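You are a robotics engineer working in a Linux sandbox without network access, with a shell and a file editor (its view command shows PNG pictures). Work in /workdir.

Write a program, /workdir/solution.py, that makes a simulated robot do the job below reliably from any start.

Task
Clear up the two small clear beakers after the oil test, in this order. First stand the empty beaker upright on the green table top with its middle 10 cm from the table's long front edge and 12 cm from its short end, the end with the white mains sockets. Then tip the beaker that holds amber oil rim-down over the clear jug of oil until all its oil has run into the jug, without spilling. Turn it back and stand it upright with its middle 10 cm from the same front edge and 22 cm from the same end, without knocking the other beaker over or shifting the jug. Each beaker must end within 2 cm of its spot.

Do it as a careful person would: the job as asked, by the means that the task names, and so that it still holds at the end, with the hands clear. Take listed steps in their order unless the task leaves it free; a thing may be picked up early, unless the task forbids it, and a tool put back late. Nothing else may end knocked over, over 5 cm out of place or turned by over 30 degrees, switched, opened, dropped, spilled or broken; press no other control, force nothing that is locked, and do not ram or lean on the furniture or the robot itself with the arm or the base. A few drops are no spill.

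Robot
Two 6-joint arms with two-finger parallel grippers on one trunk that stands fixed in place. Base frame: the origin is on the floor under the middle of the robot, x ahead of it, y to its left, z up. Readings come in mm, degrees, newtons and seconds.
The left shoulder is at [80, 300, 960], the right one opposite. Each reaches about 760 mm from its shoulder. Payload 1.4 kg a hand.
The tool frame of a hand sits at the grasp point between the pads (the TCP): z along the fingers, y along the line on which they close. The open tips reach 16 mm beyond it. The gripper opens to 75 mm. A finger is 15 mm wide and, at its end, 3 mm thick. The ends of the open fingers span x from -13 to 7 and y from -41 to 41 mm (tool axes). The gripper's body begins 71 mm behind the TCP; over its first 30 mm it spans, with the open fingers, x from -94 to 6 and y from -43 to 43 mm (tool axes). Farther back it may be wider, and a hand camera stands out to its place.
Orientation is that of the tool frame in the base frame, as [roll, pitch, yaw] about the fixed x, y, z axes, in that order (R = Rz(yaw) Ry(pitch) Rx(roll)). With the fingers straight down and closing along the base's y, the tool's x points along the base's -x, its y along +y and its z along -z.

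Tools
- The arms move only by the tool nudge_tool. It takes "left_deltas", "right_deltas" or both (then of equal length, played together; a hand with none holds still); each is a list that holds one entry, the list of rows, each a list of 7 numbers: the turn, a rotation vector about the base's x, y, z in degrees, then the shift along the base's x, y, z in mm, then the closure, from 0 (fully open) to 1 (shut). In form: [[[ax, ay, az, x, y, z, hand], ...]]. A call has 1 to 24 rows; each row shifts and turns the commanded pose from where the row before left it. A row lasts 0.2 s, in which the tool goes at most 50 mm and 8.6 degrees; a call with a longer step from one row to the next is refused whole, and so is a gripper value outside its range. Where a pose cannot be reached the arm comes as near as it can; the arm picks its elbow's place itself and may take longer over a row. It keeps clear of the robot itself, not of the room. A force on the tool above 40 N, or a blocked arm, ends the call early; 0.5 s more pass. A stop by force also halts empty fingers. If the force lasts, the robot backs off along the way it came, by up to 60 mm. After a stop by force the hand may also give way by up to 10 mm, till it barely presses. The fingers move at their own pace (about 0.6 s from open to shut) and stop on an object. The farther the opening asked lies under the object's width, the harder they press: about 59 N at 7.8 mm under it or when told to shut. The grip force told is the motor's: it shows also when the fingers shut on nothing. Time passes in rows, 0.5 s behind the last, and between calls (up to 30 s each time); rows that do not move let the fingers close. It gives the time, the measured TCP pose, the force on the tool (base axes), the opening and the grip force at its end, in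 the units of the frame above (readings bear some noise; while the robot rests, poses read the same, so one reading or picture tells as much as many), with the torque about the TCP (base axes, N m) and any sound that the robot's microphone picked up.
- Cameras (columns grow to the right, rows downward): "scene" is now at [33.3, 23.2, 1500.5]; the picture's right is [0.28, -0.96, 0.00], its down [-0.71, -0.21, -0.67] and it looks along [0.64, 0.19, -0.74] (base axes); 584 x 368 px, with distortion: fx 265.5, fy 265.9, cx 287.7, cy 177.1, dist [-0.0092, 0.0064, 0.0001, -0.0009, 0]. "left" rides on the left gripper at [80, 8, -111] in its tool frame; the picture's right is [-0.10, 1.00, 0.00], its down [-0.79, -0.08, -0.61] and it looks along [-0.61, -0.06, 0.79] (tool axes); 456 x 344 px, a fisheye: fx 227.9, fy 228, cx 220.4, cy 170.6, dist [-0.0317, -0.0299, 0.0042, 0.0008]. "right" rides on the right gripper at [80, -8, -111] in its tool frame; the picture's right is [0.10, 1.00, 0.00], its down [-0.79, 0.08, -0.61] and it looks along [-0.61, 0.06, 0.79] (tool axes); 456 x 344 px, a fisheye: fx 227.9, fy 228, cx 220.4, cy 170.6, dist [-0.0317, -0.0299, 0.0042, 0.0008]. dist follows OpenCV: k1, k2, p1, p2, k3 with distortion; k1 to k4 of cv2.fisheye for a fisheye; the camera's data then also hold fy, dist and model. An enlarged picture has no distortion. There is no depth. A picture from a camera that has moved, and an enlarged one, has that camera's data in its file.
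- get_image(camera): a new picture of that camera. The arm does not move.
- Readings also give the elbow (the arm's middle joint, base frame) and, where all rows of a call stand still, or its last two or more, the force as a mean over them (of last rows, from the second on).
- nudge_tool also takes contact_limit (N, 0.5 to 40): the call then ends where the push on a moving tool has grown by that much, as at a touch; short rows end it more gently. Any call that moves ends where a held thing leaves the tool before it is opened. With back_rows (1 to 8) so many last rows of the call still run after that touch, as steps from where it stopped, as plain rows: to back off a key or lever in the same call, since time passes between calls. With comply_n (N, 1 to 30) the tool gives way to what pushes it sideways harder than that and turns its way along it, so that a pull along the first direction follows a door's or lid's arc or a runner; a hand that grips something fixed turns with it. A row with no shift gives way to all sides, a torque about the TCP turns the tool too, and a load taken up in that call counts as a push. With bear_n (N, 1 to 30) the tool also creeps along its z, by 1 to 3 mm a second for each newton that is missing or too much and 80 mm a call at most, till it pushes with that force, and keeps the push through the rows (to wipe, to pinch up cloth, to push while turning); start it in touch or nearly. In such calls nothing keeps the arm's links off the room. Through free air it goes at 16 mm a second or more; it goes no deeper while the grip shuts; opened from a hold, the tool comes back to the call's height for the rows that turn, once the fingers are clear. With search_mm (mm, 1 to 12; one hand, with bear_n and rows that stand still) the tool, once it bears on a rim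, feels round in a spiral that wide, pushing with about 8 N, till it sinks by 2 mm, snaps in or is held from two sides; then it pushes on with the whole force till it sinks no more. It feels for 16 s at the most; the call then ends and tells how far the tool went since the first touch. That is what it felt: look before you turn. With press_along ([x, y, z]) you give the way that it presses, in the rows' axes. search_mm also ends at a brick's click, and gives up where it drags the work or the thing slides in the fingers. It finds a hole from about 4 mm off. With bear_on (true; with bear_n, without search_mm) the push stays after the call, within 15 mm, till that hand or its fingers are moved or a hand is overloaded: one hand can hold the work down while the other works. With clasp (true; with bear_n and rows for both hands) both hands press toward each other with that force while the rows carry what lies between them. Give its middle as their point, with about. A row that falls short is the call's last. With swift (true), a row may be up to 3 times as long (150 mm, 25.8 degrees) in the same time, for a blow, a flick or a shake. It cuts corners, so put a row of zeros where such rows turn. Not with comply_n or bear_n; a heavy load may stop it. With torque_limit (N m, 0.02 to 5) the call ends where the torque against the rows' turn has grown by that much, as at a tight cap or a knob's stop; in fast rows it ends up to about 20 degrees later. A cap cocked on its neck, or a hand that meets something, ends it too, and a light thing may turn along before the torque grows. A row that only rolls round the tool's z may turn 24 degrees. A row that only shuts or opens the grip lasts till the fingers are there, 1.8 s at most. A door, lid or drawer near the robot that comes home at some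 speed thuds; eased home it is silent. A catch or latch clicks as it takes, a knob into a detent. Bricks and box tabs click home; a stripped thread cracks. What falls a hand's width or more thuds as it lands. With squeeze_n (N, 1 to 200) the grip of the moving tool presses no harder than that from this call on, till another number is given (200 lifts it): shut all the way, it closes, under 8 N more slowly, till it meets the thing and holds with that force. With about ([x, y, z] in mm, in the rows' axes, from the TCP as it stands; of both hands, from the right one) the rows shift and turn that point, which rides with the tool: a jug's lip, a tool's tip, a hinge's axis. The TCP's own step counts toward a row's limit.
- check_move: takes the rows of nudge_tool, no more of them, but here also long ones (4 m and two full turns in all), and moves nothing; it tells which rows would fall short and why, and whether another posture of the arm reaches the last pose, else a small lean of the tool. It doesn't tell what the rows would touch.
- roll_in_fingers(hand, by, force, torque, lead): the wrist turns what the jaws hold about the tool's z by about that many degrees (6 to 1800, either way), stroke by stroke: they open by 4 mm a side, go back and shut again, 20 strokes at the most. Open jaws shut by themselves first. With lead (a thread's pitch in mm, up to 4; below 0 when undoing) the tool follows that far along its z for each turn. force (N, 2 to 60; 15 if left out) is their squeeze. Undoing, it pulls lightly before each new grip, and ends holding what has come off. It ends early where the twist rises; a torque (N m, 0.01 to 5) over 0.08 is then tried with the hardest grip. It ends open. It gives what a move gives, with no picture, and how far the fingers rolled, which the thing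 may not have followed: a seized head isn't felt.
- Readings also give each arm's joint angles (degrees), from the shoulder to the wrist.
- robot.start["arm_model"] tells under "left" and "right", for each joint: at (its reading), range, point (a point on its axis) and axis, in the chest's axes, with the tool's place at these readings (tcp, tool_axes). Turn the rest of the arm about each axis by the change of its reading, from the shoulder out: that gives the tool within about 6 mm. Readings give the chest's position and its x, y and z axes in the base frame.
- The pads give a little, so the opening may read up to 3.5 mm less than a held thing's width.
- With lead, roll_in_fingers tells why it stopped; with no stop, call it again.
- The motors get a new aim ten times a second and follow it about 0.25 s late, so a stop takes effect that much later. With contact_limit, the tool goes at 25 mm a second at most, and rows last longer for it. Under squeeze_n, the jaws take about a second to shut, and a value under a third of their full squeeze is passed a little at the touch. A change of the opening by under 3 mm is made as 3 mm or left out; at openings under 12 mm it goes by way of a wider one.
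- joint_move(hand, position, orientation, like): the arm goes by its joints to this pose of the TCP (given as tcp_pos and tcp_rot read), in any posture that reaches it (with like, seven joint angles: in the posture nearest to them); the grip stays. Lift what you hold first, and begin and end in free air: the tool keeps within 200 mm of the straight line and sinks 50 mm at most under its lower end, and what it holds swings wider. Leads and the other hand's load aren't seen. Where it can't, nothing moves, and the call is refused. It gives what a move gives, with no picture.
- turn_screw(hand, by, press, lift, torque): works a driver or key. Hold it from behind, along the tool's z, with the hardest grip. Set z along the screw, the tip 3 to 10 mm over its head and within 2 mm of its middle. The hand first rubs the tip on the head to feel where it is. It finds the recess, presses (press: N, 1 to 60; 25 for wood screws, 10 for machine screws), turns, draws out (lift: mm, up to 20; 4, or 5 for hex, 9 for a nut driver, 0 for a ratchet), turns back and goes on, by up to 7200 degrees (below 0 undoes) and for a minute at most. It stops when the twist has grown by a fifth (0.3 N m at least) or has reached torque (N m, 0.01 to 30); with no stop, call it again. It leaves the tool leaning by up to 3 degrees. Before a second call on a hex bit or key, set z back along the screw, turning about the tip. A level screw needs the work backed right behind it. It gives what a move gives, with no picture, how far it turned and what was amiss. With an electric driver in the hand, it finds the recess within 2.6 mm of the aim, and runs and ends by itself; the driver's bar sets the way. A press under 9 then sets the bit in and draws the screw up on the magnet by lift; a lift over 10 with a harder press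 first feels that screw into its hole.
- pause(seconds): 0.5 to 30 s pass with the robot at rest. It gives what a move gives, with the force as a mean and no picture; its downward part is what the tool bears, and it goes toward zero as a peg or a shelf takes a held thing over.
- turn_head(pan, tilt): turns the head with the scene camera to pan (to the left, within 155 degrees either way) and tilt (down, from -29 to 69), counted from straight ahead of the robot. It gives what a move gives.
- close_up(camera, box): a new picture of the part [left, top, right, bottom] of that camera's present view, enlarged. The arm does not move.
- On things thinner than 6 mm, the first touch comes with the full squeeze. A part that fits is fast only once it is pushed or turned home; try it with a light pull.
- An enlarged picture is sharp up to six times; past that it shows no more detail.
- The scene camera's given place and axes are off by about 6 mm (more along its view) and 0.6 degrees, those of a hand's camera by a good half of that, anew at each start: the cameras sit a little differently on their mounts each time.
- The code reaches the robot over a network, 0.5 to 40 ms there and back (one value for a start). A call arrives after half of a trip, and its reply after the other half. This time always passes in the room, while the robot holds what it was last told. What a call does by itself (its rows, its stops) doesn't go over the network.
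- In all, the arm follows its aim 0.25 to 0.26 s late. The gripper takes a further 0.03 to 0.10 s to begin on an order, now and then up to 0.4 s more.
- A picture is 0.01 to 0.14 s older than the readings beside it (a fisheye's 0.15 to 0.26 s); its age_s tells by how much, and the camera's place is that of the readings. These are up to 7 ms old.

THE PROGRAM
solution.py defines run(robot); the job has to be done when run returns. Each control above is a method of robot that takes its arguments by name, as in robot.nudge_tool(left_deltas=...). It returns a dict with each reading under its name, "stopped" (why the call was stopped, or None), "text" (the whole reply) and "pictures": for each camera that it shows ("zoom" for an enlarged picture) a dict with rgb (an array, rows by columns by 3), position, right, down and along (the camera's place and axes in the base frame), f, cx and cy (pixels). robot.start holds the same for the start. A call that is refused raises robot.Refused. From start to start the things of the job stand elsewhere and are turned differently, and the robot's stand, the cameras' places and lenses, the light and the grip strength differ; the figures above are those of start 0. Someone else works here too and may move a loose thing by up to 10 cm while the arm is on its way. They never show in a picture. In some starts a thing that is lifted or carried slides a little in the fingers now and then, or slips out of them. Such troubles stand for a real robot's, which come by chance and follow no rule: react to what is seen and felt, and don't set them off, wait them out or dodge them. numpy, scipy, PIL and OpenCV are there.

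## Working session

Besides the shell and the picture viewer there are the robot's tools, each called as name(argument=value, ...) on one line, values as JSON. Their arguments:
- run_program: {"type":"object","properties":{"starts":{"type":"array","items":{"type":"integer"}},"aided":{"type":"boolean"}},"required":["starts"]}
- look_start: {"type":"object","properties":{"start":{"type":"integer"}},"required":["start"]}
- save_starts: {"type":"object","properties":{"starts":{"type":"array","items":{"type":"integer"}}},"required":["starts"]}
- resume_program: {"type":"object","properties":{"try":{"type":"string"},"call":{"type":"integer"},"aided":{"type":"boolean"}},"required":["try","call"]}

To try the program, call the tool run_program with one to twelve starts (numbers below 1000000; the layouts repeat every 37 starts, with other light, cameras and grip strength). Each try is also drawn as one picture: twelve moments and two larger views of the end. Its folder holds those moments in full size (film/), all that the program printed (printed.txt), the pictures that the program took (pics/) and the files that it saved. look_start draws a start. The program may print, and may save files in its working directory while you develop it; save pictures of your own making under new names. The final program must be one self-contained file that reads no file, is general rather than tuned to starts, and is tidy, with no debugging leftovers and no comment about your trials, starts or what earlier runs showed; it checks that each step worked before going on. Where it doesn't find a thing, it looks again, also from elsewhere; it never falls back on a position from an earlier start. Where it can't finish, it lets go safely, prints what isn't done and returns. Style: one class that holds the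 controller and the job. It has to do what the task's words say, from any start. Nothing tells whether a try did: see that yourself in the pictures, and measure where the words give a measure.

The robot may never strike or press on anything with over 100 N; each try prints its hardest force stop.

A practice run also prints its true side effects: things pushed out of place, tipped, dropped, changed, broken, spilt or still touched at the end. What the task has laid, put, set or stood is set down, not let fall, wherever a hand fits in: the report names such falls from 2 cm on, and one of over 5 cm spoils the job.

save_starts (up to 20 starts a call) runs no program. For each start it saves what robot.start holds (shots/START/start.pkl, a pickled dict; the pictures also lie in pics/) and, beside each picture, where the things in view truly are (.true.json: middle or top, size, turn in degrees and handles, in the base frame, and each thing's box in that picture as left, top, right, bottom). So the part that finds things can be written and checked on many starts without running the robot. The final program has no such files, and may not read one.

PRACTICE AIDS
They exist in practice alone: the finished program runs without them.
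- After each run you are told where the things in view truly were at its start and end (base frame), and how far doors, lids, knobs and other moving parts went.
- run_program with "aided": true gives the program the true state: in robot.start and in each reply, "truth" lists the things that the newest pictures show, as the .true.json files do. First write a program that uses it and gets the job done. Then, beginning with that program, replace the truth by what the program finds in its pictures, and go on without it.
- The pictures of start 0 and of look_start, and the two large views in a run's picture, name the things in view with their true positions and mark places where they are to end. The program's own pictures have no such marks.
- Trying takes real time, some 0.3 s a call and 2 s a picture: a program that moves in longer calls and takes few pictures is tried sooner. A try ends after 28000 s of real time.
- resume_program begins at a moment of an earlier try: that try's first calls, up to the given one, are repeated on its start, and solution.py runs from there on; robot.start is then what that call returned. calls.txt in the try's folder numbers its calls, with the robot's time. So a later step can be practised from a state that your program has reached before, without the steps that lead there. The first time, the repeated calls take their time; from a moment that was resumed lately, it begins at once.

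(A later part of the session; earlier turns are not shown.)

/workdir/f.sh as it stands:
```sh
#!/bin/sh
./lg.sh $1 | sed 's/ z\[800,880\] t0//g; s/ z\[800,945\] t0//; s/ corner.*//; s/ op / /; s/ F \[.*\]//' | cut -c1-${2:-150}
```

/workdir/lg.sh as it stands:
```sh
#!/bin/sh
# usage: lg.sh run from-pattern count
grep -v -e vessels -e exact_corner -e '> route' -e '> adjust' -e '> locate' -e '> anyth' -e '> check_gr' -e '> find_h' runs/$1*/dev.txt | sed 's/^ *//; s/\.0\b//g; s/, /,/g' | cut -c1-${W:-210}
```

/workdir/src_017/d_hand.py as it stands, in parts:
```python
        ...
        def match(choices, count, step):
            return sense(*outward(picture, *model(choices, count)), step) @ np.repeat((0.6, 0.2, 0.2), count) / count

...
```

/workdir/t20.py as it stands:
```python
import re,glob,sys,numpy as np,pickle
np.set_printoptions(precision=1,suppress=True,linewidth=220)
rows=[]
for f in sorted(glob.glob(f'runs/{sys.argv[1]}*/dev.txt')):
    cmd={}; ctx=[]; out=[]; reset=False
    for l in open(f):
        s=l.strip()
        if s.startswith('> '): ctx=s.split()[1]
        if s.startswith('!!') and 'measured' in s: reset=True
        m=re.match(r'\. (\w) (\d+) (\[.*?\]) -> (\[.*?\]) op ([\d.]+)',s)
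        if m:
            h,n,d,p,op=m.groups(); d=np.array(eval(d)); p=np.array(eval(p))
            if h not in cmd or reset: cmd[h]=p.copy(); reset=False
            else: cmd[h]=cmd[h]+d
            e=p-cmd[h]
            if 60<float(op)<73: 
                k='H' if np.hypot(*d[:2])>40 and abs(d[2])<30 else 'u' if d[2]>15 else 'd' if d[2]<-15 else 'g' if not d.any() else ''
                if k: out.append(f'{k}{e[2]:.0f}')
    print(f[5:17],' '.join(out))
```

run_program(starts=[100,62,90,95,103,105,107,109,110,108], aided=true)

```text
start 100: the program ran to its end; ended at 162 s after 111 calls; force stops 0; side effects: none; picture: runs/019_start100/film.png
truly, at the start (base frame, mm): graduated beaker middle [507.0, -260.0, 840.0], turned 164.0 degrees; green table top top [450.0, 0.0, 800.0], turned -90.0 degrees; spray beaker middle [423.0, -84.0, 840.0], turned -172.0 degrees; oil jug middle [484.0, 129.0, 872.0], turned 50.0 degrees; tare key middle [638.0, -196.0, 842.0], slid to -0.0 (shut 0.0, open 2.0); socket latch button middle [700.0, 235.0, 883.0], slid to -0.0 (shut 0.0, open 4.0); test key middle [708.0, 111.0, 863.0], slid to -0.0 (shut 0.0, open 2.0); parts scale middle [722.0, -150.0, 829.0], turned -90.0 degrees; power key middle [708.0, 56.0, 863.0], slid to -0.0 (shut 0.0, open 2.0); ohm key middle [757.0, 82.0, 863.0], slid to -0.0 (shut 0.0, open 2.0)
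truly, at the end (base frame, mm): graduated beaker middle [431.0, -255.0, 840.0], turned 137.0 degrees; green table top top [450.0, 0.0, 800.0], turned -90.0 degrees; spray beaker middle [427.0, -150.0, 840.0], turned 158.0 degrees; oil jug middle [484.0, 129.0, 872.0], turned 50.0 degrees
truly, parts that move: tare key slides from 0 (shut) to 2 (open) mm: -0 at the start, -0 to -0 on the way, -0 at the end; socket latch button slides from 0 (shut) to 4 (open) mm: -0 at the start, -0 to -0 on the way, -0 at the end; test key slides from 0 (shut) to 2 (open) mm: -0 at the start, -0 to -0 on the way, -0 at the end; power key slides from 0 (shut) to 2 (open) mm: -0 at the start, -0 to -0 on the way, -0 at the end; ohm key slides from 0 (shut) to 2 (open) mm: -0 at the start, -0 to -0 on the way, -0 at the end
Done: the oil is poured and both beakers stand on their spots.

start 62: the program ran to its end; ended at 341 s after 250 calls; force stops 0; side effects: none; picture: runs/019_start62/film.png
truly, at the start (base frame, mm): graduated beaker middle [500.0, -211.0, 840.0], turned -90.0 degrees; green table top top [450.0, 50.0, 800.0], turned -90.0 degrees; spray beaker middle [445.0, -107.0, 840.0], turned -72.0 degrees; oil jug middle [459.0, 83.0, 872.0], turned -123.0 degrees; tare key middle [638.0, -146.0, 842.0], slid to -0.0 (shut 0.0, open 2.0); socket latch button middle [700.0, 285.0, 883.0], slid to -0.0 (shut 0.0, open 4.0); test key middle [708.0, 161.0, 863.0], slid to -0.0 (shut 0.0, open 2.0); power key middle [708.0, 106.0, 863.0], slid to -0.0 (shut 0.0, open 2.0); parts scale middle [722.0, -100.0, 829.0], turned -90.0 degrees; ohm key middle [757.0, 132.0, 863.0], slid to -0.0 (shut 0.0, open 2.0)
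truly, at the end (base frame, mm): graduated beaker middle [429.0, -196.0, 840.0], turned -123.0 degrees; green table top top [450.0, 50.0, 800.0], turned -90.0 degrees; spray beaker middle [434.0, -97.0, 840.0], turned -57.0 degrees; oil jug middle [459.0, 83.0, 872.0], turned -123.0 degrees
truly, parts that move: tare key slides from 0 (shut) to 2 (open) mm: -0 at the start, -0 to -0 on the way, -0 at the end; socket latch button slides from 0 (shut) to 4 (open) mm: -0 at the start, -0 to -0 on the way, -0 at the end; test key slides from 0 (shut) to 2 (open) mm: -0 at the start, -0 to -0 on the way, -0 at the end; power key slides from 0 (shut) to 2 (open) mm: -0 at the start, -0 to -0 on the way, -0 at the end; ohm key slides from 0 (shut) to 2 (open) mm: -0 at the start, -0 to -0 on the way, -0 at the end
Setback: something on the table has been moved.
Setback: the hand's camera does not show the empty beaker where it should be.
Setback: the hand's camera does not show the oil beaker where it should be.
Done: the oil is poured and both beakers stand on their spots.

start 90: the program ran to its end; ended at 315 s after 234 calls; force stops 0; side effects: none; picture: runs/019_start90/film.png
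truly, at the start (base frame, mm): graduated beaker middle [527.0, 93.0, 840.0], turned -70.0 degrees; green table top top [500.0, 50.0, 800.0], turned -90.0 degrees; spray beaker middle [470.0, 208.0, 840.0], turned -90.0 degrees; oil jug middle [520.0, 365.0, 872.0], turned -45.0 degrees; tare key middle [688.0, -146.0, 842.0], slid to -0.0 (shut 0.0, open 2.0); parts scale middle [772.0, -100.0, 829.0], turned -90.0 degrees; socket latch button middle [750.0, 285.0, 883.0], slid to -0.0 (shut 0.0, open 4.0)
truly, at the end (base frame, mm): graduated beaker middle [480.0, -194.0, 840.0], turned -114.0 degrees; green table top top [500.0, 50.0, 800.0], turned -90.0 degrees; spray beaker middle [478.0, -94.0, 840.0], turned 156.0 degrees; oil jug middle [520.0, 365.0, 872.0], turned -45.0 degrees
truly, parts that move: tare key slides from 0 (shut) to 2 (open) mm: -0 at the start, -0 to -0 on the way, -0 at the end; socket latch button slides from 0 (shut) to 4 (open) mm: -0 at the start, -0 to -0 on the way, -0 at the end; power key slides from 0 (shut) to 2 (open) mm: -0 at the start, -0 to -0 on the way, -0 at the end; test key slides from 0 (shut) to 2 (open) mm: -0 at the start, -0 to -0 on the way, -0 at the end; ohm key slides from 0 (shut) to 2 (open) mm: -0 at the start, -0 to -0 on the way, -0 at the end
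Done: the oil is poured and both beakers stand on their spots.

start 95: the program ran to its end; ended at 169 s after 114 calls; force stops 0; side effects: none; picture: runs/019_start95/film.png
truly, at the start (base frame, mm): graduated beaker middle [455.0, -99.0, 840.0], turned 67.0 degrees; green table top top [450.0, 50.0, 800.0], turned -90.0 degrees; spray beaker middle [432.0, 61.0, 840.0], turned 91.0 degrees; oil jug middle [457.0, 263.0, 872.0], turned 40.0 degrees; tare key middle [638.0, -146.0, 842.0], slid to -0.0 (shut 0.0, open 2.0); socket latch button middle [700.0, 285.0, 883.0], slid to -0.0 (shut 0.0, open 4.0); parts scale middle [722.0, -100.0, 829.0], turned -90.0 degrees; test key middle [708.0, 161.0, 863.0], slid to -0.0 (shut 0.0, open 2.0); power key middle [708.0, 106.0, 863.0], slid to -0.0 (shut 0.0, open 2.0)
truly, at the end (base frame, mm): graduated beaker middle [437.0, -202.0, 840.0], turned 39.0 degrees; green table top top [450.0, 50.0, 800.0], turned -90.0 degrees; spray beaker middle [429.0, -111.0, 840.0], turned 53.0 degrees; oil jug middle [457.0, 263.0, 872.0], turned 40.0 degrees
truly, parts that move: tare key slides from 0 (shut) to 2 (open) mm: -0 at the start, -0 to -0 on the way, -0 at the end; socket latch button slides from 0 (shut) to 4 (open) mm: -0 at the start, -0 to -0 on the way, -0 at the end; test key slides from 0 (shut) to 2 (open) mm: -0 at the start, -0 to -0 on the way, -0 at the end; power key slides from 0 (shut) to 2 (open) mm: -0 at the start, -0 to -0 on the way, -0 at the end; ohm key slides from 0 (shut) to 2 (open) mm: -0 at the start, -0 to -0 on the way, -0 at the end
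Done: the oil is poured and both beakers stand on their spots.

start 103: the program ran to its end; ended at 174 s after 116 calls; force stops 0; side effects: none; picture: runs/019_start103/film.png
truly, at the start (base frame, mm): graduated beaker middle [503.0, -108.0, 840.0], turned -143.0 degrees; green table top top [450.0, 0.0, 800.0], turned -90.0 degrees; spray beaker middle [471.0, 14.0, 840.0], turned -110.0 degrees; oil jug middle [523.0, 202.0, 872.0], turned 144.0 degrees; tare key middle [638.0, -196.0, 842.0], slid to -0.0 (shut 0.0, open 2.0); parts scale middle [722.0, -150.0, 829.0], turned -90.0 degrees; socket latch button middle [700.0, 235.0, 883.0], slid to -0.0 (shut 0.0, open 4.0); test key middle [708.0, 111.0, 863.0], slid to -0.0 (shut 0.0, open 2.0)
truly, at the end (base frame, mm): graduated beaker middle [435.0, -256.0, 840.0], turned 152.0 degrees; green table top top [450.0, 0.0, 800.0], turned -90.0 degrees; spray beaker middle [432.0, -156.0, 840.0], turned -153.0 degrees; oil jug middle [523.0, 202.0, 872.0], turned 144.0 degrees
truly, parts that move: tare key slides from 0 (shut) to 2 (open) mm: -0 at the start, -0 to -0 on the way, -0 at the end; socket latch button slides from 0 (shut) to 4 (open) mm: -0 at the start, -0 to -0 on the way, -0 at the end; test key slides from 0 (shut) to 2 (open) mm: -0 at the start, -0 to -0 on the way, -0 at the end; power key slides from 0 (shut) to 2 (open) mm: -0 at the start, -0 to -0 on the way, -0 at the end; ohm key slides from 0 (shut) to 2 (open) mm: -0 at the start, -0 to -0 on the way, -0 at the end
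Done: the oil is poured and both beakers stand on their spots.

start 105: the program ran to its end; ended at 163 s after 112 calls; force stops 0; side effects: none; picture: runs/019_start105/film.png
truly, at the start (base frame, mm): graduated beaker middle [551.0, -138.0, 840.0], turned -143.0 degrees; green table top top [500.0, 50.0, 800.0], turned -90.0 degrees; spray beaker middle [481.0, 14.0, 840.0], turned 20.0 degrees; oil jug middle [519.0, 251.0, 872.0], turned 95.0 degrees; tare key middle [688.0, -146.0, 842.0], slid to -0.0 (shut 0.0, open 2.0); parts scale middle [772.0, -100.0, 829.0], turned -90.0 degrees; socket latch button middle [750.0, 285.0, 883.0], slid to -0.0 (shut 0.0, open 4.0)
truly, at the end (base frame, mm): graduated beaker middle [485.0, -194.0, 840.0], turned -172.0 degrees; green table top top [500.0, 50.0, 800.0], turned -90.0 degrees; spray beaker middle [475.0, -94.0, 840.0], turned -44.0 degrees; oil jug middle [519.0, 251.0, 872.0], turned 95.0 degrees
truly, parts that move: tare key slides from 0 (shut) to 2 (open) mm: -0 at the start, -0 to -0 on the way, -0 at the end; socket latch button slides from 0 (shut) to 4 (open) mm: -0 at the start, -0 to -0 on the way, -0 at the end; power key slides from 0 (shut) to 2 (open) mm: -0 at the start, -0 to -0 on the way, -0 at the end; test key slides from 0 (shut) to 2 (open) mm: -0 at the start, -0 to -0 on the way, -0 at the end; ohm key slides from 0 (shut) to 2 (open) mm: -0 at the start, -0 to -0 on the way, -0 at the end
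Done: the oil is poured and both beakers stand on their spots.

start 107: the program ran to its end; ended at 171 s after 114 calls; force stops 0; side effects: none; picture: runs/019_start107/film.png
truly, at the start (base frame, mm): graduated beaker middle [448.0, -174.0, 840.0], turned 131.0 degrees; green table top top [450.0, 0.0, 800.0], turned -90.0 degrees; spray beaker middle [406.0, -31.0, 840.0], turned -90.0 degrees; oil jug middle [465.0, 198.0, 872.0], turned -16.0 degrees; tare key middle [638.0, -196.0, 842.0], slid to -0.0 (shut 0.0, open 2.0); socket latch button middle [700.0, 235.0, 883.0], slid to -0.0 (shut 0.0, open 4.0); parts scale middle [722.0, -150.0, 829.0], turned -90.0 degrees; test key middle [708.0, 111.0, 863.0], slid to -0.0 (shut 0.0, open 2.0)
truly, at the end (base frame, mm): graduated beaker middle [433.0, -244.0, 840.0], turned 98.0 degrees; green table top top [450.0, 0.0, 800.0], turned -90.0 degrees; spray beaker middle [434.0, -149.0, 840.0], turned -118.0 degrees; oil jug middle [465.0, 198.0, 872.0], turned -16.0 degrees
truly, parts that move: tare key slides from 0 (shut) to 2 (open) mm: -0 at the start, -0 to -0 on the way, -0 at the end; socket latch button slides from 0 (shut) to 4 (open) mm: -0 at the start, -0 to -0 on the way, -0 at the end; test key slides from 0 (shut) to 2 (open) mm: -0 at the start, -0 to -0 on the way, -0 at the end; power key slides from 0 (shut) to 2 (open) mm: -0 at the start, -0 to -0 on the way, -0 at the end; ohm key slides from 0 (shut) to 2 (open) mm: -0 at the start, -0 to -0 on the way, -0 at the end
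Done: the oil is poured and both beakers stand on their spots.

start 109: the program ran to its end; ended at 168 s after 115 calls; force stops 0; side effects: none; picture: runs/019_start109/film.png
truly, at the start (base frame, mm): graduated beaker middle [538.0, -33.0, 840.0], turned 99.0 degrees; green table top top [500.0, 50.0, 800.0], turned -90.0 degrees; spray beaker middle [462.0, 74.0, 840.0], turned -99.0 degrees; oil jug middle [504.0, 233.0, 872.0], turned 129.0 degrees; tare key middle [688.0, -146.0, 842.0], slid to -0.0 (shut 0.0, open 2.0); parts scale middle [772.0, -100.0, 829.0], turned -90.0 degrees; socket latch button middle [750.0, 285.0, 883.0], slid to -0.0 (shut 0.0, open 4.0)
truly, at the end (base frame, mm): graduated beaker middle [483.0, -198.0, 840.0], turned 47.0 degrees; green table top top [500.0, 50.0, 800.0], turned -90.0 degrees; spray beaker middle [484.0, -102.0, 840.0], turned 175.0 degrees; oil jug middle [504.0, 233.0, 872.0], turned 129.0 degrees
truly, parts that move: tare key slides from 0 (shut) to 2 (open) mm: -0 at the start, -0 to -0 on the way, -0 at the end; socket latch button slides from 0 (shut) to 4 (open) mm: -0 at the start, -0 to -0 on the way, -0 at the end; power key slides from 0 (shut) to 2 (open) mm: -0 at the start, -0 to -0 on the way, -0 at the end; test key slides from 0 (shut) to 2 (open) mm: -0 at the start, -0 to -0 on the way, -0 at the end; ohm key slides from 0 (shut) to 2 (open) mm: -0 at the start, -0 to -0 on the way, -0 at the end
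Done: the oil is poured and both beakers stand on their spots.

start 110: the program ran to its end; ended at 178 s after 122 calls; force stops 0; side effects: none; picture: runs/019_start110/film.png
truly, at the start (base frame, mm): graduated beaker middle [509.0, -110.0, 840.0], turned 28.0 degrees; green table top top [450.0, 100.0, 800.0], turned -90.0 degrees; spray beaker middle [462.0, 72.0, 840.0], turned 88.0 degrees; oil jug middle [485.0, 238.0, 872.0], turned 37.0 degrees; tare key middle [638.0, -96.0, 842.0], slid to -0.0 (shut 0.0, open 2.0); socket latch button middle [700.0, 335.0, 883.0], slid to -0.0 (shut 0.0, open 4.0); test key middle [708.0, 211.0, 863.0], slid to -0.0 (shut 0.0, open 2.0); parts scale middle [722.0, -50.0, 829.0], turned -90.0 degrees; power key middle [708.0, 156.0, 863.0], slid to -0.0 (shut 0.0, open 2.0)
truly, at the end (base frame, mm): graduated beaker middle [432.0, -146.0, 840.0], turned -9.0 degrees; green table top top [450.0, 100.0, 800.0], turned -90.0 degrees; spray beaker middle [430.0, -54.0, 840.0], turned 11.0 degrees; oil jug middle [485.0, 238.0, 872.0], turned 37.0 degrees
truly, parts that move: tare key slides from 0 (shut) to 2 (open) mm: -0 at the start, -0 to -0 on the way, -0 at the end; socket latch button slides from 0 (shut) to 4 (open) mm: -0 at the start, -0 to -0 on the way, -0 at the end; test key slides from 0 (shut) to 2 (open) mm: -0 at the start, -0 to -0 on the way, -0 at the end; power key slides from 0 (shut) to 2 (open) mm: -0 at the start, -0 to -0 on the way, -0 at the end; ohm key slides from 0 (shut) to 2 (open) mm: -0 at the start, -0 to -0 on the way, -0 at the end
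Done: the oil is poured and both beakers stand on their spots.

start 108: the program ran to its end; ended at 143 s after 102 calls; force stops 0; side effects: none; picture: runs/019_start108/film.png
truly, at the start (base frame, mm): graduated beaker middle [608.0, -57.0, 840.0], turned -60.0 degrees; green table top top [600.0, -50.0, 800.0], turned -90.0 degrees; spray beaker middle [554.0, 98.0, 840.0], turned 39.0 degrees; oil jug middle [601.0, 254.0, 872.0], turned 12.0 degrees; tare key middle [788.0, -246.0, 842.0], slid to -0.0 (shut 0.0, open 2.0)
truly, at the end (base frame, mm): graduated beaker middle [581.0, -293.0, 840.0], turned -61.0 degrees; green table top top [600.0, -50.0, 800.0], turned -90.0 degrees; spray beaker middle [554.0, 98.0, 840.0], turned 39.0 degrees; oil jug middle [601.0, 254.0, 872.0], turned 12.0 degrees
truly, parts that move: tare key slides from 0 (shut) to 2 (open) mm: -0 at the start, -0 to -0 on the way, -0 at the end; power key slides from 0 (shut) to 2 (open) mm: -0 at the start, -0 to -0 on the way, -0 at the end; test key slides from 0 (shut) to 2 (open) mm: -0 at the start, -0 to -0 on the way, -0 at the end; socket latch button slides from 0 (shut) to 4 (open) mm: -0 at the start, -0 to -0 on the way, -0 at the end; ohm key slides from 0 (shut) to 2 (open) mm: -0 at the start, -0 to -0 on the way, -0 at the end
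Setback: the hand's camera does not show the empty beaker where it should be.
Setback: something on the table has been moved.
Setback: something on the table has been moved.
Setback: something on the table has been moved.
Setback: something on the table has been moved.
Setback: something on the table has been moved.
Not done: the oil beaker is not seen on its spot; the oil is not poured.
```

```bash
cd /workdir; grep -e vessels -e 'anything_moved' -e '< survey' -e RAISE -e '> pick' -e '# .*scene' runs/019_start108/dev.txt | grep -v '> vessels' | grep -v '> anyth' | sed 's/^ *//; s/ z\[800, 880\] t0//g; s/ z\[800, 945\] t0//; s/ corner.*//' | cut -c1-220 | sed -n 1,60p
```

```text
# 0 scene G[608.0, -57.0] z[800.0, 880.0] t0 S[554.0, 98.0] z[800.0, 880.0] t0 O[601.0, 254.0] z[800.0, 945.0] t0
# 1 scene G[608.0, -57.0] z[800.0, 880.0] t0 S[554.0, 98.0] z[800.0, 880.0] t0 O[601.0, 254.0] z[800.0, 945.0] t0
# 2 scene G[608.0, -57.0] z[800.0, 880.0] t0 S[554.0, 98.0] z[800.0, 880.0] t0 O[601.0, 254.0] z[800.0, 945.0] t0
# 3 scene G[608.0, -57.0] z[800.0, 880.0] t0 S[554.0, 98.0] z[800.0, 880.0] t0 O[601.0, 254.0] z[800.0, 945.0] t0
# 4 scene G[608.0, -57.0] z[800.0, 880.0] t0 S[554.0, 98.0] z[800.0, 880.0] t0 O[601.0, 254.0] z[800.0, 945.0] t0
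< vessels [591.8, 256.3]0.85
< vessels [616.3, -54.8]0.93 [558.1, 100.3]0.91 [517.0, -152.6]0.58 [549.5, -41.8]0.44 [531.9, 314.7]0.42
# 5 scene G[608.0, -57.0] z[800.0, 880.0] t0 S[554.0, 98.0] z[800.0, 880.0] t0 O[601.0, 254.0] z[800.0, 945.0] t0
< survey None j[591.8, 256.3][673.9, 111.1] e[616.3, -54.8][362.5, 132.9] o[558.1, 100.3][518.3, 76.1]
> pick_up right empty beaker
# 6 scene G[555.0, -43.0] z[800.0, 880.0] t0 S[554.0, 98.0] z[800.0, 880.0] t0 O[601.0, 254.0] z[800.0, 945.0] t0
< vessels [591.9, 256.2]0.85
< vessels [558.2, 100.4]0.91 [561.7, -42.1]0.63 [653.2, -53.2]0.45 [531.5, 314.0]0.43 [588.2, 240.4]0.43
< anything_moved False j[591.8, 256.3][673.9, 111.1] o[558.1, 100.3][518.3, 76.1] e[616.3, -54.8][362.5, 132.9]
RAISE Setback("the hand's camera does not show the empty beaker where it should be")
RAISE Setback("the hand's camera does not show the empty beaker where it should be")
# 9 scene G[555.0, -43.0] z[800.0, 880.0] t0 S[554.0, 98.0] z[800.0, 880.0] t0 O[601.0, 254.0] z[800.0, 945.0] t0
# 10 scene G[555.0, -43.0] z[800.0, 880.0] t0 S[554.0, 98.0] z[800.0, 880.0] t0 O[601.0, 254.0] z[800.0, 945.0] t0
# 11 scene G[555.0, -43.0] z[800.0, 880.0] t0 S[554.0, 98.0] z[800.0, 880.0] t0 O[601.0, 254.0] z[800.0, 945.0] t0
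< vessels [592.2, 256.0]0.85
< vessels [562.8, -42.2]0.92 [557.8, 100.4]0.91 [516.9, -152.6]0.58 [567.3, -312.7]0.42 [531.5, 315.5]0.41
# 12 scene G[555.0, -43.0] z[800.0, 880.0] t0 S[554.0, 98.0] z[800.0, 880.0] t0 O[601.0, 254.0] z[800.0, 945.0] t0
< survey None j[592.2, 256.0][673.5, 112.0] e[562.8, -42.2][375.7, 79.7] o[557.8, 100.4][518.4, 76.1]
> pick_up right empty beaker
# 13 scene G[555.0, -43.0] z[800.0, 880.0] t0 S[554.0, 98.0] z[800.0, 880.0] t0 O[601.0, 254.0] z[800.0, 945.0] t0
< vessels [592.1, 256.0]0.85
< vessels [558.1, 100.3]0.91 [573.7, -35.1]0.47 [515.1, 14.2]0.45 [531.4, 314.6]0.44 [516.2, -35.6]0.41
< anything_moved False j[592.2, 256.0][673.5, 112.0] o[557.8, 100.4][518.4, 76.1] e[562.8, -42.2][375.7, 79.7]
# 21 scene G[576.0, -286.0] z[817.0, 900.0] t2 S[554.0, 98.0] z[800.0, 880.0] t0 O[601.0, 254.0] z[800.0, 945.0] t0
< vessels [592.0, 256.0]0.85
< vessels [558.2, 100.4]0.91 [601.6, -288.8]0.62 [517.0, -153.0]0.60 [653.5, -307.1]0.49 [591.3, 239.2]0.43
< anything_moved False j[592.2, 256.0][673.5, 112.0] o[557.8, 100.4][518.4, 76.1] e[562.8, -42.2][375.7, 79.7]
# 24 scene G[581.0, -293.0] z[800.0, 880.0] t0 S[554.0, 98.0] z[800.0, 880.0] t0 O[601.0, 254.0] z[800.0, 945.0] t0
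# 25 scene G[581.0, -293.0] z[800.0, 880.0] t0 S[554.0, 98.0] z[800.0, 880.0] t0 O[601.0, 254.0] z[800.0, 945.0] t0
# 26 scene G[581.0, -293.0] z[800.0, 880.0] t0 S[554.0, 98.0] z[800.0, 880.0] t0 O[601.0, 254.0] z[800.0, 945.0] t0
< vessels [591.9, 256.0]0.85
< vessels [558.2, 100.4]0.91 [591.7, -294.0]0.84 [517.5, -152.5]0.57 [589.3, 240.4]0.43 [531.6, 314.7]0.42
# 27 scene G[581.0, -293.0] z[800.0, 880.0] t0 S[554.0, 98.0] z[800.0, 880.0] t0 O[601.0, 254.0] z[800.0, 945.0] t0
< survey None j[591.9, 256.0][673.5, 111.6] e[591.7, -294.0][123.6, 106.1] o[558.2, 100.4][518.4, 76.4]
> pick_up left oil beaker
# 28 scene G[581.0, -293.0] z[800.0, 880.0] t0 S[554.0, 98.0] z[800.0, 880.0] t0 O[601.0, 254.0] z[800.0, 945.0] t0
< vessels [607.5, 261.7]0.73
< vessels [591.0, -293.7]0.85 [516.7, -152.0]0.58 [586.1, 10.9]0.44
# 29 scene G[581.0, -293.0] z[800.0, 880.0] t0 S[554.0, 98.0] z[800.0, 880.0] t0 O[601.0, 254.0] z[800.0, 945.0] t0
< anything_moved True j[607.5, 261.7][679.1, 127.2] o[558.2, 100.4][518.4, 76.4] e[591.7, -294.0][123.6, 106.1]
RAISE Setback('something on the table has been moved')
# 30 scene G[581.0, -293.0] z[800.0, 880.0] t0 S[554.0, 98.0] z[800.0, 880.0] t0 O[601.0, 254.0] z[800.0, 945.0] t0
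# 31 scene G[581.0, -293.0] z[800.0, 880.0] t0 S[554.0, 98.0] z[800.0, 880.0] t0 O[601.0, 254.0] z[800.0, 945.0] t0
# 32 scene G[581.0, -293.0] z[800.0, 880.0] t0 S[554.0, 98.0] z[800.0, 880.0] t0 O[601.0, 254.0] z[800.0, 945.0] t0
< vessels [592.0, 256.3]0.85
< vessels [558.4, 100.5]0.91 [591.2, -293.8]0.85 [517.8, -153.4]0.56 [531.0, 314.7]0.44 [586.9, 240.0]0.42
# 33 scene G[581.0, -293.0] z[800.0, 880.0] t0 S[554.0, 98.0] z[800.0, 880.0] t0 O[601.0, 254.0] z[800.0, 945.0] t0
< survey None j[592.0, 256.3][673.8, 111.7] e[591.2, -293.8][123.8, 105.6] o[558.4, 100.5][518.5, 76.6]
> pick_up left oil beaker
# 34 scene G[581.0, -293.0] z[800.0, 880.0] t0 S[554.0, 98.0] z[800.0, 880.0] t0 O[601.0, 254.0] z[800.0, 945.0] t0
< vessels [611.4, 263.4]0.70
< vessels [591.2, -293.8]0.85 [516.2, -152.0]0.57 [589.0, 1.2]0.44
# 35 scene G[581.0, -293.0] z[800.0, 880.0] t0 S[554.0, 98.0] z[800.0, 880.0] t0 O[601.0, 254.0] z[800.0, 945.0] t0
< anything_moved True j[611.4, 263.4][680.7, 131.3] o[558.4, 100.5][518.5, 76.6] e[591.2, -293.8][123.8, 105.6]
RAISE Setback('something on the table has been moved')
```

```bash
cd /workdir; for s in 62 90; do ./f.sh 019_start$s 170 | grep -e RAISE -e '> pick' -e '< survey' -e '!!' -e '> pour$' -e PEEK -e 'check_grasp' ; echo; done; grep -h '!!' runs/019*/dev.txt | cut -c1-250; python3 t20.py 019
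```

```text
< survey None j[482.2,105.7][413,137.8] e[515.5,-202.3][105.1,172.6] o[458.4,-97.7][209.6,115]
> pick_up right empty beaker
RAISE Setback('something on the table has been moved')
< survey None j[482,105.9][413.3,137.8] e[428.2,-230.4][76.9,85.7] o[459.1,-97.8][209.6,115.9]
> pick_up right empty beaker
< check_grasp True ([57.9,-0.3,23.2],[-0.86,0,-0.51]) 0.4s
< check_grasp True ([56.8,-0.4,22.9],[-0.84,0,-0.55]) 0.4s
< check_grasp True ([57.6,-0.5,22.8],[-0.85,0,-0.52]) 0.4s
< survey None j[482.5,106.3][413.7,138.3] e[463.1,-183.9][123.5,120.3] o[458.9,-97.9][209.4,115.7]
> pick_up right empty beaker
< check_grasp False ([45.2,0,26.2],[-0.87,0,-0.5]) 0.4s
< check_grasp True ([44,1,23.3],[-0.88,-0,-0.48]) 0.4s
< check_grasp True ([45.2,1.6,19.6],[-0.88,-0,-0.47]) 0.3s
< survey None j[482.3,105.8][413.2,138.2] e[461,-177.6][129.7,118.3] o[459.5,-97.6][209.7,116.4]
> pick_up right empty beaker
RAISE Setback("the hand's camera does not show the empty beaker where it should be")
RAISE Setback("the hand's camera does not show the empty beaker where it should be")
< survey None j[482.6,105.7][413.1,138.5] e[465.5,-177][130.4,122.7] o[459.7,-97.3][210,116.5]
> pick_up right empty beaker
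< check_grasp True ([45.3,0.2,26.9],[-0.84,-0,-0.54]) 0.4s
< check_grasp True ([45.5,0.2,26.1],[-0.84,-0,-0.54]) 0.3s
< check_grasp True ([45.6,0.3,26.1],[-0.85,0,-0.53]) 0.3s
< survey None j[482.8,105.6][413,138.7] e[443,-186.2][121.1,100.3] o[458.6,-97.7][209.6,115.4]
> pick_up left oil beaker
RAISE Setback("the hand's camera does not show the oil beaker where it should be")
RAISE Setback("the hand's camera does not show the oil beaker where it should be")
< survey None j[482.2,106][413.4,138] e[442.8,-186.3][121,100.1] o[458.8,-97.6][209.8,115.6]
> pick_up left oil beaker
< check_grasp True ([46.8,-0.1,23.6],[-0.85,0,-0.52]) 0.3s
> pour
< check_grasp True ([46.5,-0.2,19.2],[-0.84,0,-0.54]) 0.3s
PEEK tilt 43.79 48 true-plan [11.1,-3.3,0.4] dir [-0.43,-0.9,0]
PEEK tilt 134.63 138 true-plan [0.4,-14.8,5.3] dir [-0.34,-0.94,-0]
PEEK tilt 134.63 138 true-plan [0.4,-15.8,5.3] dir [-0.34,-0.94,-0]
< check_grasp True ([46.9,0.2,20],[-0.85,0,-0.52]) 0.3s
< check_grasp True ([46.8,0.2,19.9],[-0.85,0,-0.53]) 0.3s
< survey None j[485.4,106.6][414,141.2] e[442.9,-186.3][121,100] o[450,-87.9][219.4,106.7]

< survey None j[515.1,370.7][691.7,131.2] e[532.2,88.7][409.9,149.2] o[474.6,202.9][523.8,91.3]
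> pick_up right empty beaker
< check_grasp True ([42.6,0.3,32.1],[-0.85,-0,-0.53]) 0.3s
< check_grasp True ([42.7,0.8,33.5],[-0.86,-0,-0.51]) 0.3s
< check_grasp True ([43,0.8,33.6],[-0.86,-0,-0.5]) 0.3s
< survey None j[515.3,370.3][691.5,131.5] e[484,-197.3][123.7,101.7] o[474.7,202.8][523.7,91.3]
> pick_up left oil beaker
< check_grasp True ([43.6,-0.4,26.3],[-0.83,-0,-0.55]) 0.3s
> pour
< check_grasp True ([62.3,-0.8,52.4],[-0.77,-0,-0.63]) 0.3s
< check_grasp True ([62.3,-0.6,51.5],[-0.76,0,-0.65]) 0.3s
< check_grasp True ([62.7,-0.8,53.7],[-0.78,0,-0.63]) 0.3s
< survey None j[515.2,370.4][691.6,131.2] e[483.9,-197.2][123.8,101.6] o[482.4,201.8][522.8,98.9]
> pick_up left oil beaker
< check_grasp True ([43.6,-0.1,23.8],[-0.84,0,-0.54]) 0.3s
> pour
< check_grasp True ([60.2,0.6,41.4],[-0.81,-0,-0.59]) 0.3s
< check_grasp True ([57.4,0.1,44.3],[-0.77,-0,-0.63]) 0.3s
< check_grasp True ([58.3,0.1,46],[-0.8,-0,-0.59]) 0.3s
< survey None j[515.3,370.4][691.5,131.4] e[483.9,-197.2][123.8,101.6] o[488.8,200.2][521.2,105.4]
> pick_up left oil beaker
< check_grasp True ([41.8,-0.3,28.1],[-0.83,-0,-0.56]) 0.3s
> pour
< check_grasp True ([44.7,0,24.5],[-0.84,0,-0.55]) 0.3s
PEEK tilt 45.15 48 true-plan [3.3,-8.3,3.9] dir [-0.03,1,0]
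PEEK tilt 135.91 140 true-plan [10.5,-0.2,14.8] dir [0.06,1,-0]
PEEK tilt 135.91 140 true-plan [10.5,-0.2,14.8] dir [0.06,1,-0]
< check_grasp True ([41,-0.1,29.5],[-0.8,0,-0.61]) 0.3s
< check_grasp True ([41.6,-0.3,29.8],[-0.81,0,-0.58]) 0.3s
< survey None j[515.6,370.8][692,131.8] e[483.2,-196.9][124.1,100.8] o[483.1,-97.8][223.2,100.5]

019_start100 g4 u-4 H2 g2 u-17 u-16 u-18 H-4 d1 u0 u0 d-9 u-4 d6 d2
019_start103 g3 u-8 H-2 g5 u-14 u-14 u-14 H-2 d2 u3 u3 d-9 u-5 d3 d4
019_start105 g4 u-10 H-3 g3 u-17 u-14 u-17 H-4 d0 u1 d-9 u-8 d1 d2
019_start107 g10 u-14 u-12 H8 g8 u-10 u-10 u-10 u1 d4 u3 u8 d-3 u1 d9 d6
019_start108 g4 u-14 u-14 H-7
019_start109 g3 u-13 u-13 H-5 g5 u-9 u-7 H-2 d3 u3 u4 d-7 u2 d7 d4 d8
019_start110 g8 u-15 u-11 H-9 g5 u-10 u-6 H-0 d2 u2 u4 d-6 u1 H-2 d5
019_start62/ g2 u-5 g5 u-6 d1 g-1 u-5 g6 u-17 u-16 u-14 H1 d-1 u0 u2 d-8 u-0 H-5 d7
019_start90/ g10 u-12 u-7 H1 g4 u-7 u-2 d10 u-9 u-10 g4 u-8 u-4 d2 u-10 g3 u-9 u-3 d3 u-0 u4 d-4 u-4 d5 d2 H5
019_start95/ g6 u-13 u-12 H6 g4 u-9 u-11 u-0 d1 u-1 u0 d-5 u5 d4 d4
```

```bash
cd /workdir; ./f.sh 019_start62 150 | awk '/> pick_up/{n++} n>=2 && n<=4' | grep -v -e 'route' -e '^> park' -e find_h -e best_hand -e 'r 2 \[0,0,-4\]' -e '^> surv' | awk '/scene/{if(p)next; p=1} !/scene/{p=0} {print}' | cut -c1-130 | head -90; cat t7.py t8.py
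```

```text
> pick_up right empty beaker
. r 17 [137.6,371.9,-127.1] -> [339.6,-185.8,915.6] 75.10 t 26.90
# 11 scene G[413,-239] S[445,-107] O[459,83]
< anything_moved False j[482,105.9][413.3,137.8] o[459.1,-97.8][209.6,115.9] e[428.2,-230.4][76.9,85.7]
# 12 right G[413,-239] S[445,-107] O[459,83]
< adjust_eye None [77.2,-7.2,-102.1]0.97 0.1s
. r 2 [-2,-2.3,-2.6] -> [337.6,-188.3,911.9] 75.10 t 28.50
# 13 right G[413,-239] S[445,-107] O[459,83]
< locate_hand None [-10,-7.3,1.1] trim [-2.3,1.9,4] 2.4s
. r 6 [24.5,-23.2,-47.8] -> [362.2,-211.7,865] 75.10 t 32.70
# 14 right G[413,-239] S[445,-107] O[459,83]
< locate_hand None [-10.8,-8.5,2.3] trim [-2.5,1.8,4.3] 0.9s
. r 4 [22.6,-12,-9.7] -> [379.6,-225.4,852.2] 75.10 t 34.90
. r 2 [5.2,1.7,3.1] -> [385.2,-223.2,855.2] 75.10 t 35.80
# 15 right G[413,-239] S[445,-107] O[459,83]
< locate_hand None [-5.2,-9.8,0.6] trim [-3.2,1.7,5.4] 1.1s
. r 3 [17.9,-7.7,-1.6] -> [403.1,-231.5,853.6] 75.10 t 38.00
# 16 right G[413,-239] S[445,-107] O[459,83]
< locate_hand None [-3.2,-10.4,-1] trim [-3.9,-0.4,6.4] 0.9s
. r 3 [21.9,-9.3,-1.6] -> [424.5,-240.4,852.3] 75.10 t 40.00
. r 6 [0,0,0] -> [426.4,-239.4,853.4] 68.20 t 41.90
. r 4 [-1.9,-1,24.9] -> [422.8,-240.7,871.3] 68.20 t 43.20
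# 17 right G[410,-239] z[806,887] t1 S[445,-107] O[459,83]
< check_grasp True ([57.9,-0.3,23.2],[-0.86,0,-0.51]) 0.4s
> set_down
. r 13 [1.6,12.9,0.4] -> [423.9,-227.3,875.2] 68.20 t 47.40
. r 13 [12.2,31.3,0] -> [437.8,-198.5,876.9] 68.20 t 50.50
# 18 scene G[433,-208] z[809,894] t4 S[445,-107] O[459,83]
< anything_moved False j[482,105.9][413.3,137.8] o[459.1,-97.8][209.6,115.9] e[428.2,-230.4][76.9,85.7]
# 19 right G[433,-208] z[809,894] t4 S[445,-107] O[459,83]
< check_grasp True ([56.8,-0.4,22.9],[-0.84,0,-0.55]) 0.4s
. r 3 [9,10,4.2] -> [446.3,-186.6,882.5] 68.20 t 52.60
. r 2 [0.5,-1.9,-1.4] -> [446.9,-187.9,880.7] 68.20 t 53.50
# 20 right G[441,-198] z[812,900] t6 S[445,-107] O[459,83]
< check_grasp True ([57.6,-0.5,22.8],[-0.85,0,-0.52]) 0.4s
. r 2 [-1.2,-1.7,-10.6] -> [448.1,-189.1,872] 68.20 t 54.80
. r 2 [-2.4,-0.5,-1.9] -> [446.5,-190.5,869.9] 68.20 t 55.70
> touch_down right 861.13
. r 2 [0,0,14.3] -> [455.2,-188,867] 68.20 t 62.10
. r 6 [0,0,0] -> [450.2,-188.4,862.6] 75.10 t 64.00
. r 9 [-54.5,-66.4,60] -> [388.2,-256,913] 75.10 t 66.30
. r 22 [-194.2,-312.3,120.3] -> [196.7,-564.7,1036.7] 75.10 t 71.40
# 21 scene G[448,-193] S[445,-107] O[459,83]
< survey None j[482.5,106.3][413.7,138.3] e[463.1,-183.9][123.5,120.3] o[458.9,-97.9][209.4,115.7]
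> pick_up right empty beaker
. r 23 [213.1,289.6,-127.1] -> [412.3,-282.1,914.8] 75.10 t 78.40
# 25 scene G[448,-193] S[445,-107] O[459,83]
< anything_moved False j[482.5,106.3][413.7,138.3] o[458.9,-97.9][209.4,115.7] e[463.1,-183.9][123.5,120.3]
# 26 right G[448,-193] S[445,-107] O[459,83]
< adjust_eye None [77.2,-7.2,-102.1]0.97 0.1s
. r 2 [-2.5,1.3,-2.8] -> [407.9,-280.1,908.9] 75.10 t 80.10
. r 2 [1.9,-0.7,3.1] -> [408.3,-279.6,910.7] 75.10 t 81.00
# 27 right G[448,-193] S[445,-107] O[459,83]
< locate_hand None [-12.9,-8.9,2.4] trim [-1.4,-0.5,1.9] 2.7s
. r 6 [10.9,33.2,-45.3] -> [422.6,-246.2,870.8] 75.10 t 85.50
. r 2 [-3.4,-0.2,-5.4] -> [419.2,-247,864.6] 75.10 t 86.40
# 28 right G[448,-193] S[445,-107] O[459,83]
< locate_hand None [-14.4,-7.7,2.7] trim [-1.5,-0.7,2.2] 1.1s
. r 4 [11.5,24.2,-8.9] -> [427,-221.5,853.8] 75.10 t 88.80
. r 2 [3.7,-1.3,1.9] -> [430.2,-222.3,854.9] 75.10 t 89.70
. r 2 [0.53,-0.49,0.78] -> [433.3,-223.8,856] 75.10 t 90.60
. r 2 [-2.6,1,-0.3] -> [432.1,-223.8,855.2] 75.10 t 91.60
# 29 right G[448,-193] S[445,-107] O[459,83]
< locate_hand None [-14,-8.2,3.1] trim [-1.6,-0.9,2.3] 1.2s
. r 3 [6,12.7,0.9] -> [432.8,-209.7,855.7] 75.10 t 93.90
. r 2 [5.3,-1.4,0.4] -> [439.2,-210.7,857.1] 75.10 t 94.80
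. r 2 [-1.1,-0.4,-1] -> [441.6,-210.7,858.3] 75.10 t 95.80
. r 2 [-3.5,-0.4,-2.2] -> [439.3,-211.4,856.5] 75.10 t 96.70
# 30 right G[451,-194] S[445,-107] O[459,83]
< locate_hand None [-9,-6.4,2.4] trim [-3.5,-2.9,5.6] 1.1s
. r 3 [3.8,2,-1.1] -> [439.9,-209.3,851.7] 75.10 t 98.90
. r 2 [3.2,-0.1,3.7] -> [442.3,-209.5,855.5] 75.10 t 99.80
# 31 right G[451,-194] S[445,-107] O[459,83]
< locate_hand None [-11.2,-8.2,2.2] trim [-1.7,-3,2.2] 1.1s
. r 3 [9.6,17.5,-0.3] -> [455.4,-193.2,860.2] 75.10 t 102.10
. r 2 [-3.5,1.2,-5] -> [452.4,-192.5,854.5] 75.10 t 103.00
. r 6 [0,0,0] -> [452.6,-191.7,854.3] 69.10 t 104.90
. r 4 [-0.2,-0.8,26.2] -> [445.5,-192.2,868.9] 69.10 t 106.20
. r 3 [6.9,-0.3,11.6] -> [452.1,-192.6,879.8] 69.10 t 107.30
# 32 right G[456,-192] z[824,905] t0 S[445,-107] O[459,83]
< check_grasp False ([45.2,0,26.2],[-0.87,0,-0.5]) 0.4s
> set_down
. r 8 [-24.9,-1.6,-6.9] -> [430.3,-195.6,876.9] 69.10 t 110.50
# 33 scene G[434,-196] z[820,902] t1 S[445,-107] O[459,83]
< anything_moved False j[482.5,106.3][413.7,138.3] o[458.9,-97.9][209.4,115.7] e[463.1,-183.9][123.5,120.3]
# 34 right G[434,-196] z[820,902] t1 S[445,-107] O[459,83]
< check_grasp True ([44,1,23.3],[-0.88,-0,-0.48]) 0.4s
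. r 2 [2.7,0.2,-2.9] -> [432.9,-195.6,877.5] 69.10 t 112.50
# 35 right G[437,-195] z[821,904] t1 S[445,-107] O[459,83]
< check_grasp True ([45.2,1.6,19.6],[-0.88,-0,-0.47]) 0.3s
from rp import *
T=pickle.load(open('tiles.pkl','rb')); mont([T[a] for a in sys.argv[1:]],4,'pics/m.png',1)
from rp import *
ims=[]; cache={}
for a in sys.argv[1:]:
    run,i=a.split('#'); L=cache.get(run) or load(run if '_' in run or len(run)==3 else '*_start'+run); cache[run]=L
    e=L[int(i)]; im=pic(e)['rgb'][::-1,::-1,::-1].copy(); im=cv2.resize(im,(480,int(480*im.shape[0]/im.shape[1])))[:400]
    cv2.putText(im,a+' '+e['ctx'][-1],(3,14),0,.5,(0,255,255),1); ims.append(im)
mont(ims,4,'pics/m.png',1)
```

```bash
cd /workdir; cat > t21.py <<'E'
import re,glob,sys,numpy as np
for f in sorted(glob.glob(f'runs/{sys.argv[1]}*/dev.txt')):
    cmd={}; td=None; reset=False; last={}; tz=None
    for l in open(f):
        s=l.strip()
        if s.startswith('!!') and 'measured' in s: reset=True
        if s.startswith('#'): tz=re.findall(r'([GS])\[([-\d.]+), ([-\d.]+)\] z\[([\d.]+)',s); 
        if s.startswith('> touch_down'):
            h=s.split()[2][0]; td=[]; p0=last[h]; e0=(p0-cmd[h])[2]; lifted=[t for t in tz if float(t[3])>801]; zt=ref[h][2]-float(lifted[0][3])+800 if lifted else np.nan
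        m=re.match(r'\. (\w) (\d+) (\[.*?\]) -> (\[.*?\]) op ([\d.]+) F (\[.*?\])',s)
        if s.startswith('#'): ref=dict(last)
        if m:
            h,n,d,p,op,F=m.groups(); d=np.array(eval(d)); p=np.array(eval(p)); F=eval(F)
            if h not in cmd or reset: cmd[h]=p.copy(); reset=False
            else: cmd[h]=cmd[h]+d
            last[h]=p
            if td is not None:
                if d[2]<0: td.append(f'{p[2]-zt:.0f}/{(p-cmd[h])[2]:.0f}/{F[2]:.0f}')
                else: print(f[9:17],h,f'{p0[2]-zt:.0f}/{e0:.0f}',' '.join(td),'drift',np.round((p-p0)[:2]).astype(int)); td=None
E
python3 t21.py 019; python3 t21.py 017
```

```text
start100 r 14/6 10/6/1 6/6/3 2/6/3 0/9/4 0/13/4 1/17/6 drift [6 0]
start100 l 5/-5 6/-0/1 7/5/1 3/5/3 0/6/2 drift [ 2 -1]
start103 r 8/5 5/6/2 1/6/2 -0/9/3 -0/13/6 -0/17/7 drift [ 5 -2]
start103 l 6/0 2/1/2 -1/2/2 -1/6/2 -1/10/4 -0/14/4 drift [ 4 -5]
start105 r 7/2 3/2/1 1/4/0 -2/5/2 -3/8/2 -2/12/4 drift [7 4]
start105 l 4/6 -1/5/1 -3/8/3 -3/11/3 -3/15/3 -3/19/4 drift [ 5 -4]
start107 l 4/6 2/8/0 1/11/1 -0/13/1 -1/17/3 drift [ 2 -4]
start107 l 9/8 8/11/1 3/10/2 0/11/1 -0/15/3 -1/19/3 drift [ 4 -4]
start108 r 4/-2 2/0/2 -1/1/1 -2/4/2 -2/8/3 drift [6 1]
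start109 r 9/2 5/2/1 2/3/2 -1/4/3 -1/8/3 -1/12/6 drift [7 2]
start109 l 1/8 -2/9/2 -2/12/3 -2/16/2 -3/20/4 -3/24/5 -3/28/4 drift [ 7 -5]
start110 l 6/7 2/7/2 -2/7/2 -1/11/2 -1/16/3 -1/20/4 drift [ 3 -5]
start110 l 4/5 -1/4/2 -1/7/2 -2/11/3 -2/15/3 -2/18/4 -2/22/4 -2/26/5 drift [ 8 -7]
start62/ r 1/3 -1/4/3 -2/8/3 -2/12/4 -2/15/6 -2/19/7 -2/23/8 drift [9 2]
start62/ r 6/1 2/2/2 -1/3/2 -1/7/3 -1/11/6 -0/16/5 -0/20/6 drift [8 4]
start62/ r 5/4 0/3/1 -2/5/3 -2/9/3 -3/12/4 -3/16/5 drift [6 3]
start62/ l 13/8 9/8/1 5/8/2 1/8/1 -0/11/2 -0/15/3 -0/18/4 drift [ 3 -3]
start90/ r 13/9 9/8/1 4/8/2 -0/7/2 -1/11/4 -1/15/4 -1/19/5 drift [8 2]
start90/ l 14/1 11/2/1 7/2/1 3/2/1 -0/3/1 -1/6/2 -0/11/3 -0/15/6 drift [ 7 -3]
start90/ l 11/-1 10/2/2 6/2/1 2/2/1 -0/3/4 0/8/2 0/12/4 drift [ 7 -2]
start90/ l 9/10 4/9/3 1/10/1 -1/13/2 -1/16/3 -1/20/3 -1/24/4 drift [ 5 -4]
start95/ l -0/5 -0/9/1 -1/12/3 -1/16/3 -1/20/3 -2/24/3 drift [ 4 -6]
start95/ l 4/1 4/5/1 1/6/1 -1/8/1 -1/12/2 drift [ 3 -2]
start101 r 29/2 28/6/2 24/5/1 19/4/2 15/5/2 12/6/2 8/5/2 3/4/2 -0/5/2 -1/9/4 -1/13/5 drift [6 1]
start101 l -2/-6 -2/-2/-1 -2/2/0 -2/5/2 -2/9/2 -2/13/3 drift [ 2 -2]
start102 r 3/0 1/2/1 1/6/2 0/9/4 -0/13/3 -1/16/5 -1/20/6 drift [11  0]
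start102 r 7/-0 4/1/3 2/2/2 1/5/2 0/9/4 0/13/5 drift [8 1]
start102 l 4/1 2/4/-0 1/6/1 -1/8/3 -1/12/3 -1/16/4 -1/21/3 drift [10 -6]
start102 l 6/10 3/11/2 -2/10/2 -1/15/2 -2/18/2 -2/22/4 drift [ 4 -4]
start62/ r 29/5 25/5/3 21/4/2 17/5/2 13/4/2 9/5/2 5/5/2 2/5/3 1/9/4 2/13/5 2/18/7 drift [7 2]
start90/ r 15/5 10/4/2 6/4/1 2/4/2 -1/5/2 -2/8/2 -2/12/3 -1/17/4 drift [5 2]
start90/ l 6/-4 6/0/1 4/2/1 2/5/1 2/8/2 drift [0 0]
start94/ r 8/3 5/4/2 0/3/1 -2/5/3 -1/10/4 -1/14/4 drift [5 0]
start94/ l 4/4 3/7/2 1/9/2 1/13/3 2/17/4 2/22/4 2/26/5 drift [ 6 -6]
start94/ l 7/7 2/6/1 1/9/2 1/13/4 1/17/4 drift [ 3 -3]
start95/ l 6/8 3/10/2 -0/10/1 -1/14/1 -1/18/3 -1/22/4 -0/26/6 drift [ 5 -6]
start95/ l -2/8 -2/12/2 -3/15/3 -3/19/3 -4/22/3 -4/26/4 drift [ 6 -4]
start95/ l 8/3 6/5/1 3/6/2 -1/6/2 -2/9/3 -2/13/3 drift [ 4 -5]
start95/ r 9/-162 4/-163/2 1/-162/2 0/-159/4 0/-155/4 0/-151/6 drift [6 3]
start96/ l 6/8 2/8/2 -0/10/3 -0/14/2 0/18/2 0/23/4 0/26/5 drift [ 5 -6]
start96/ l 7/6 2/5/2 -0/7/2 -1/11/2 -1/14/3 -2/18/3 drift [ 5 -4]
start97/ r 14/5 11/6/2 7/6/2 2/5/2 -0/7/2 -0/11/3 0/15/5 0/19/7 drift [5 2]
start97/ l 6/5 1/4/2 -2/5/3 -2/9/3 -2/13/4 -2/17/4 drift [ 3 -3]
start98/ r 11/2 6/2/2 5/4/1 3/6/2 0/7/2 -1/11/2 -1/15/3 drift [8 2]
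start98/ l 3/6 2/9/1 -2/9/2 -1/14/2 -2/17/2 -2/21/4 -2/25/3 drift [ 4 -2]
```

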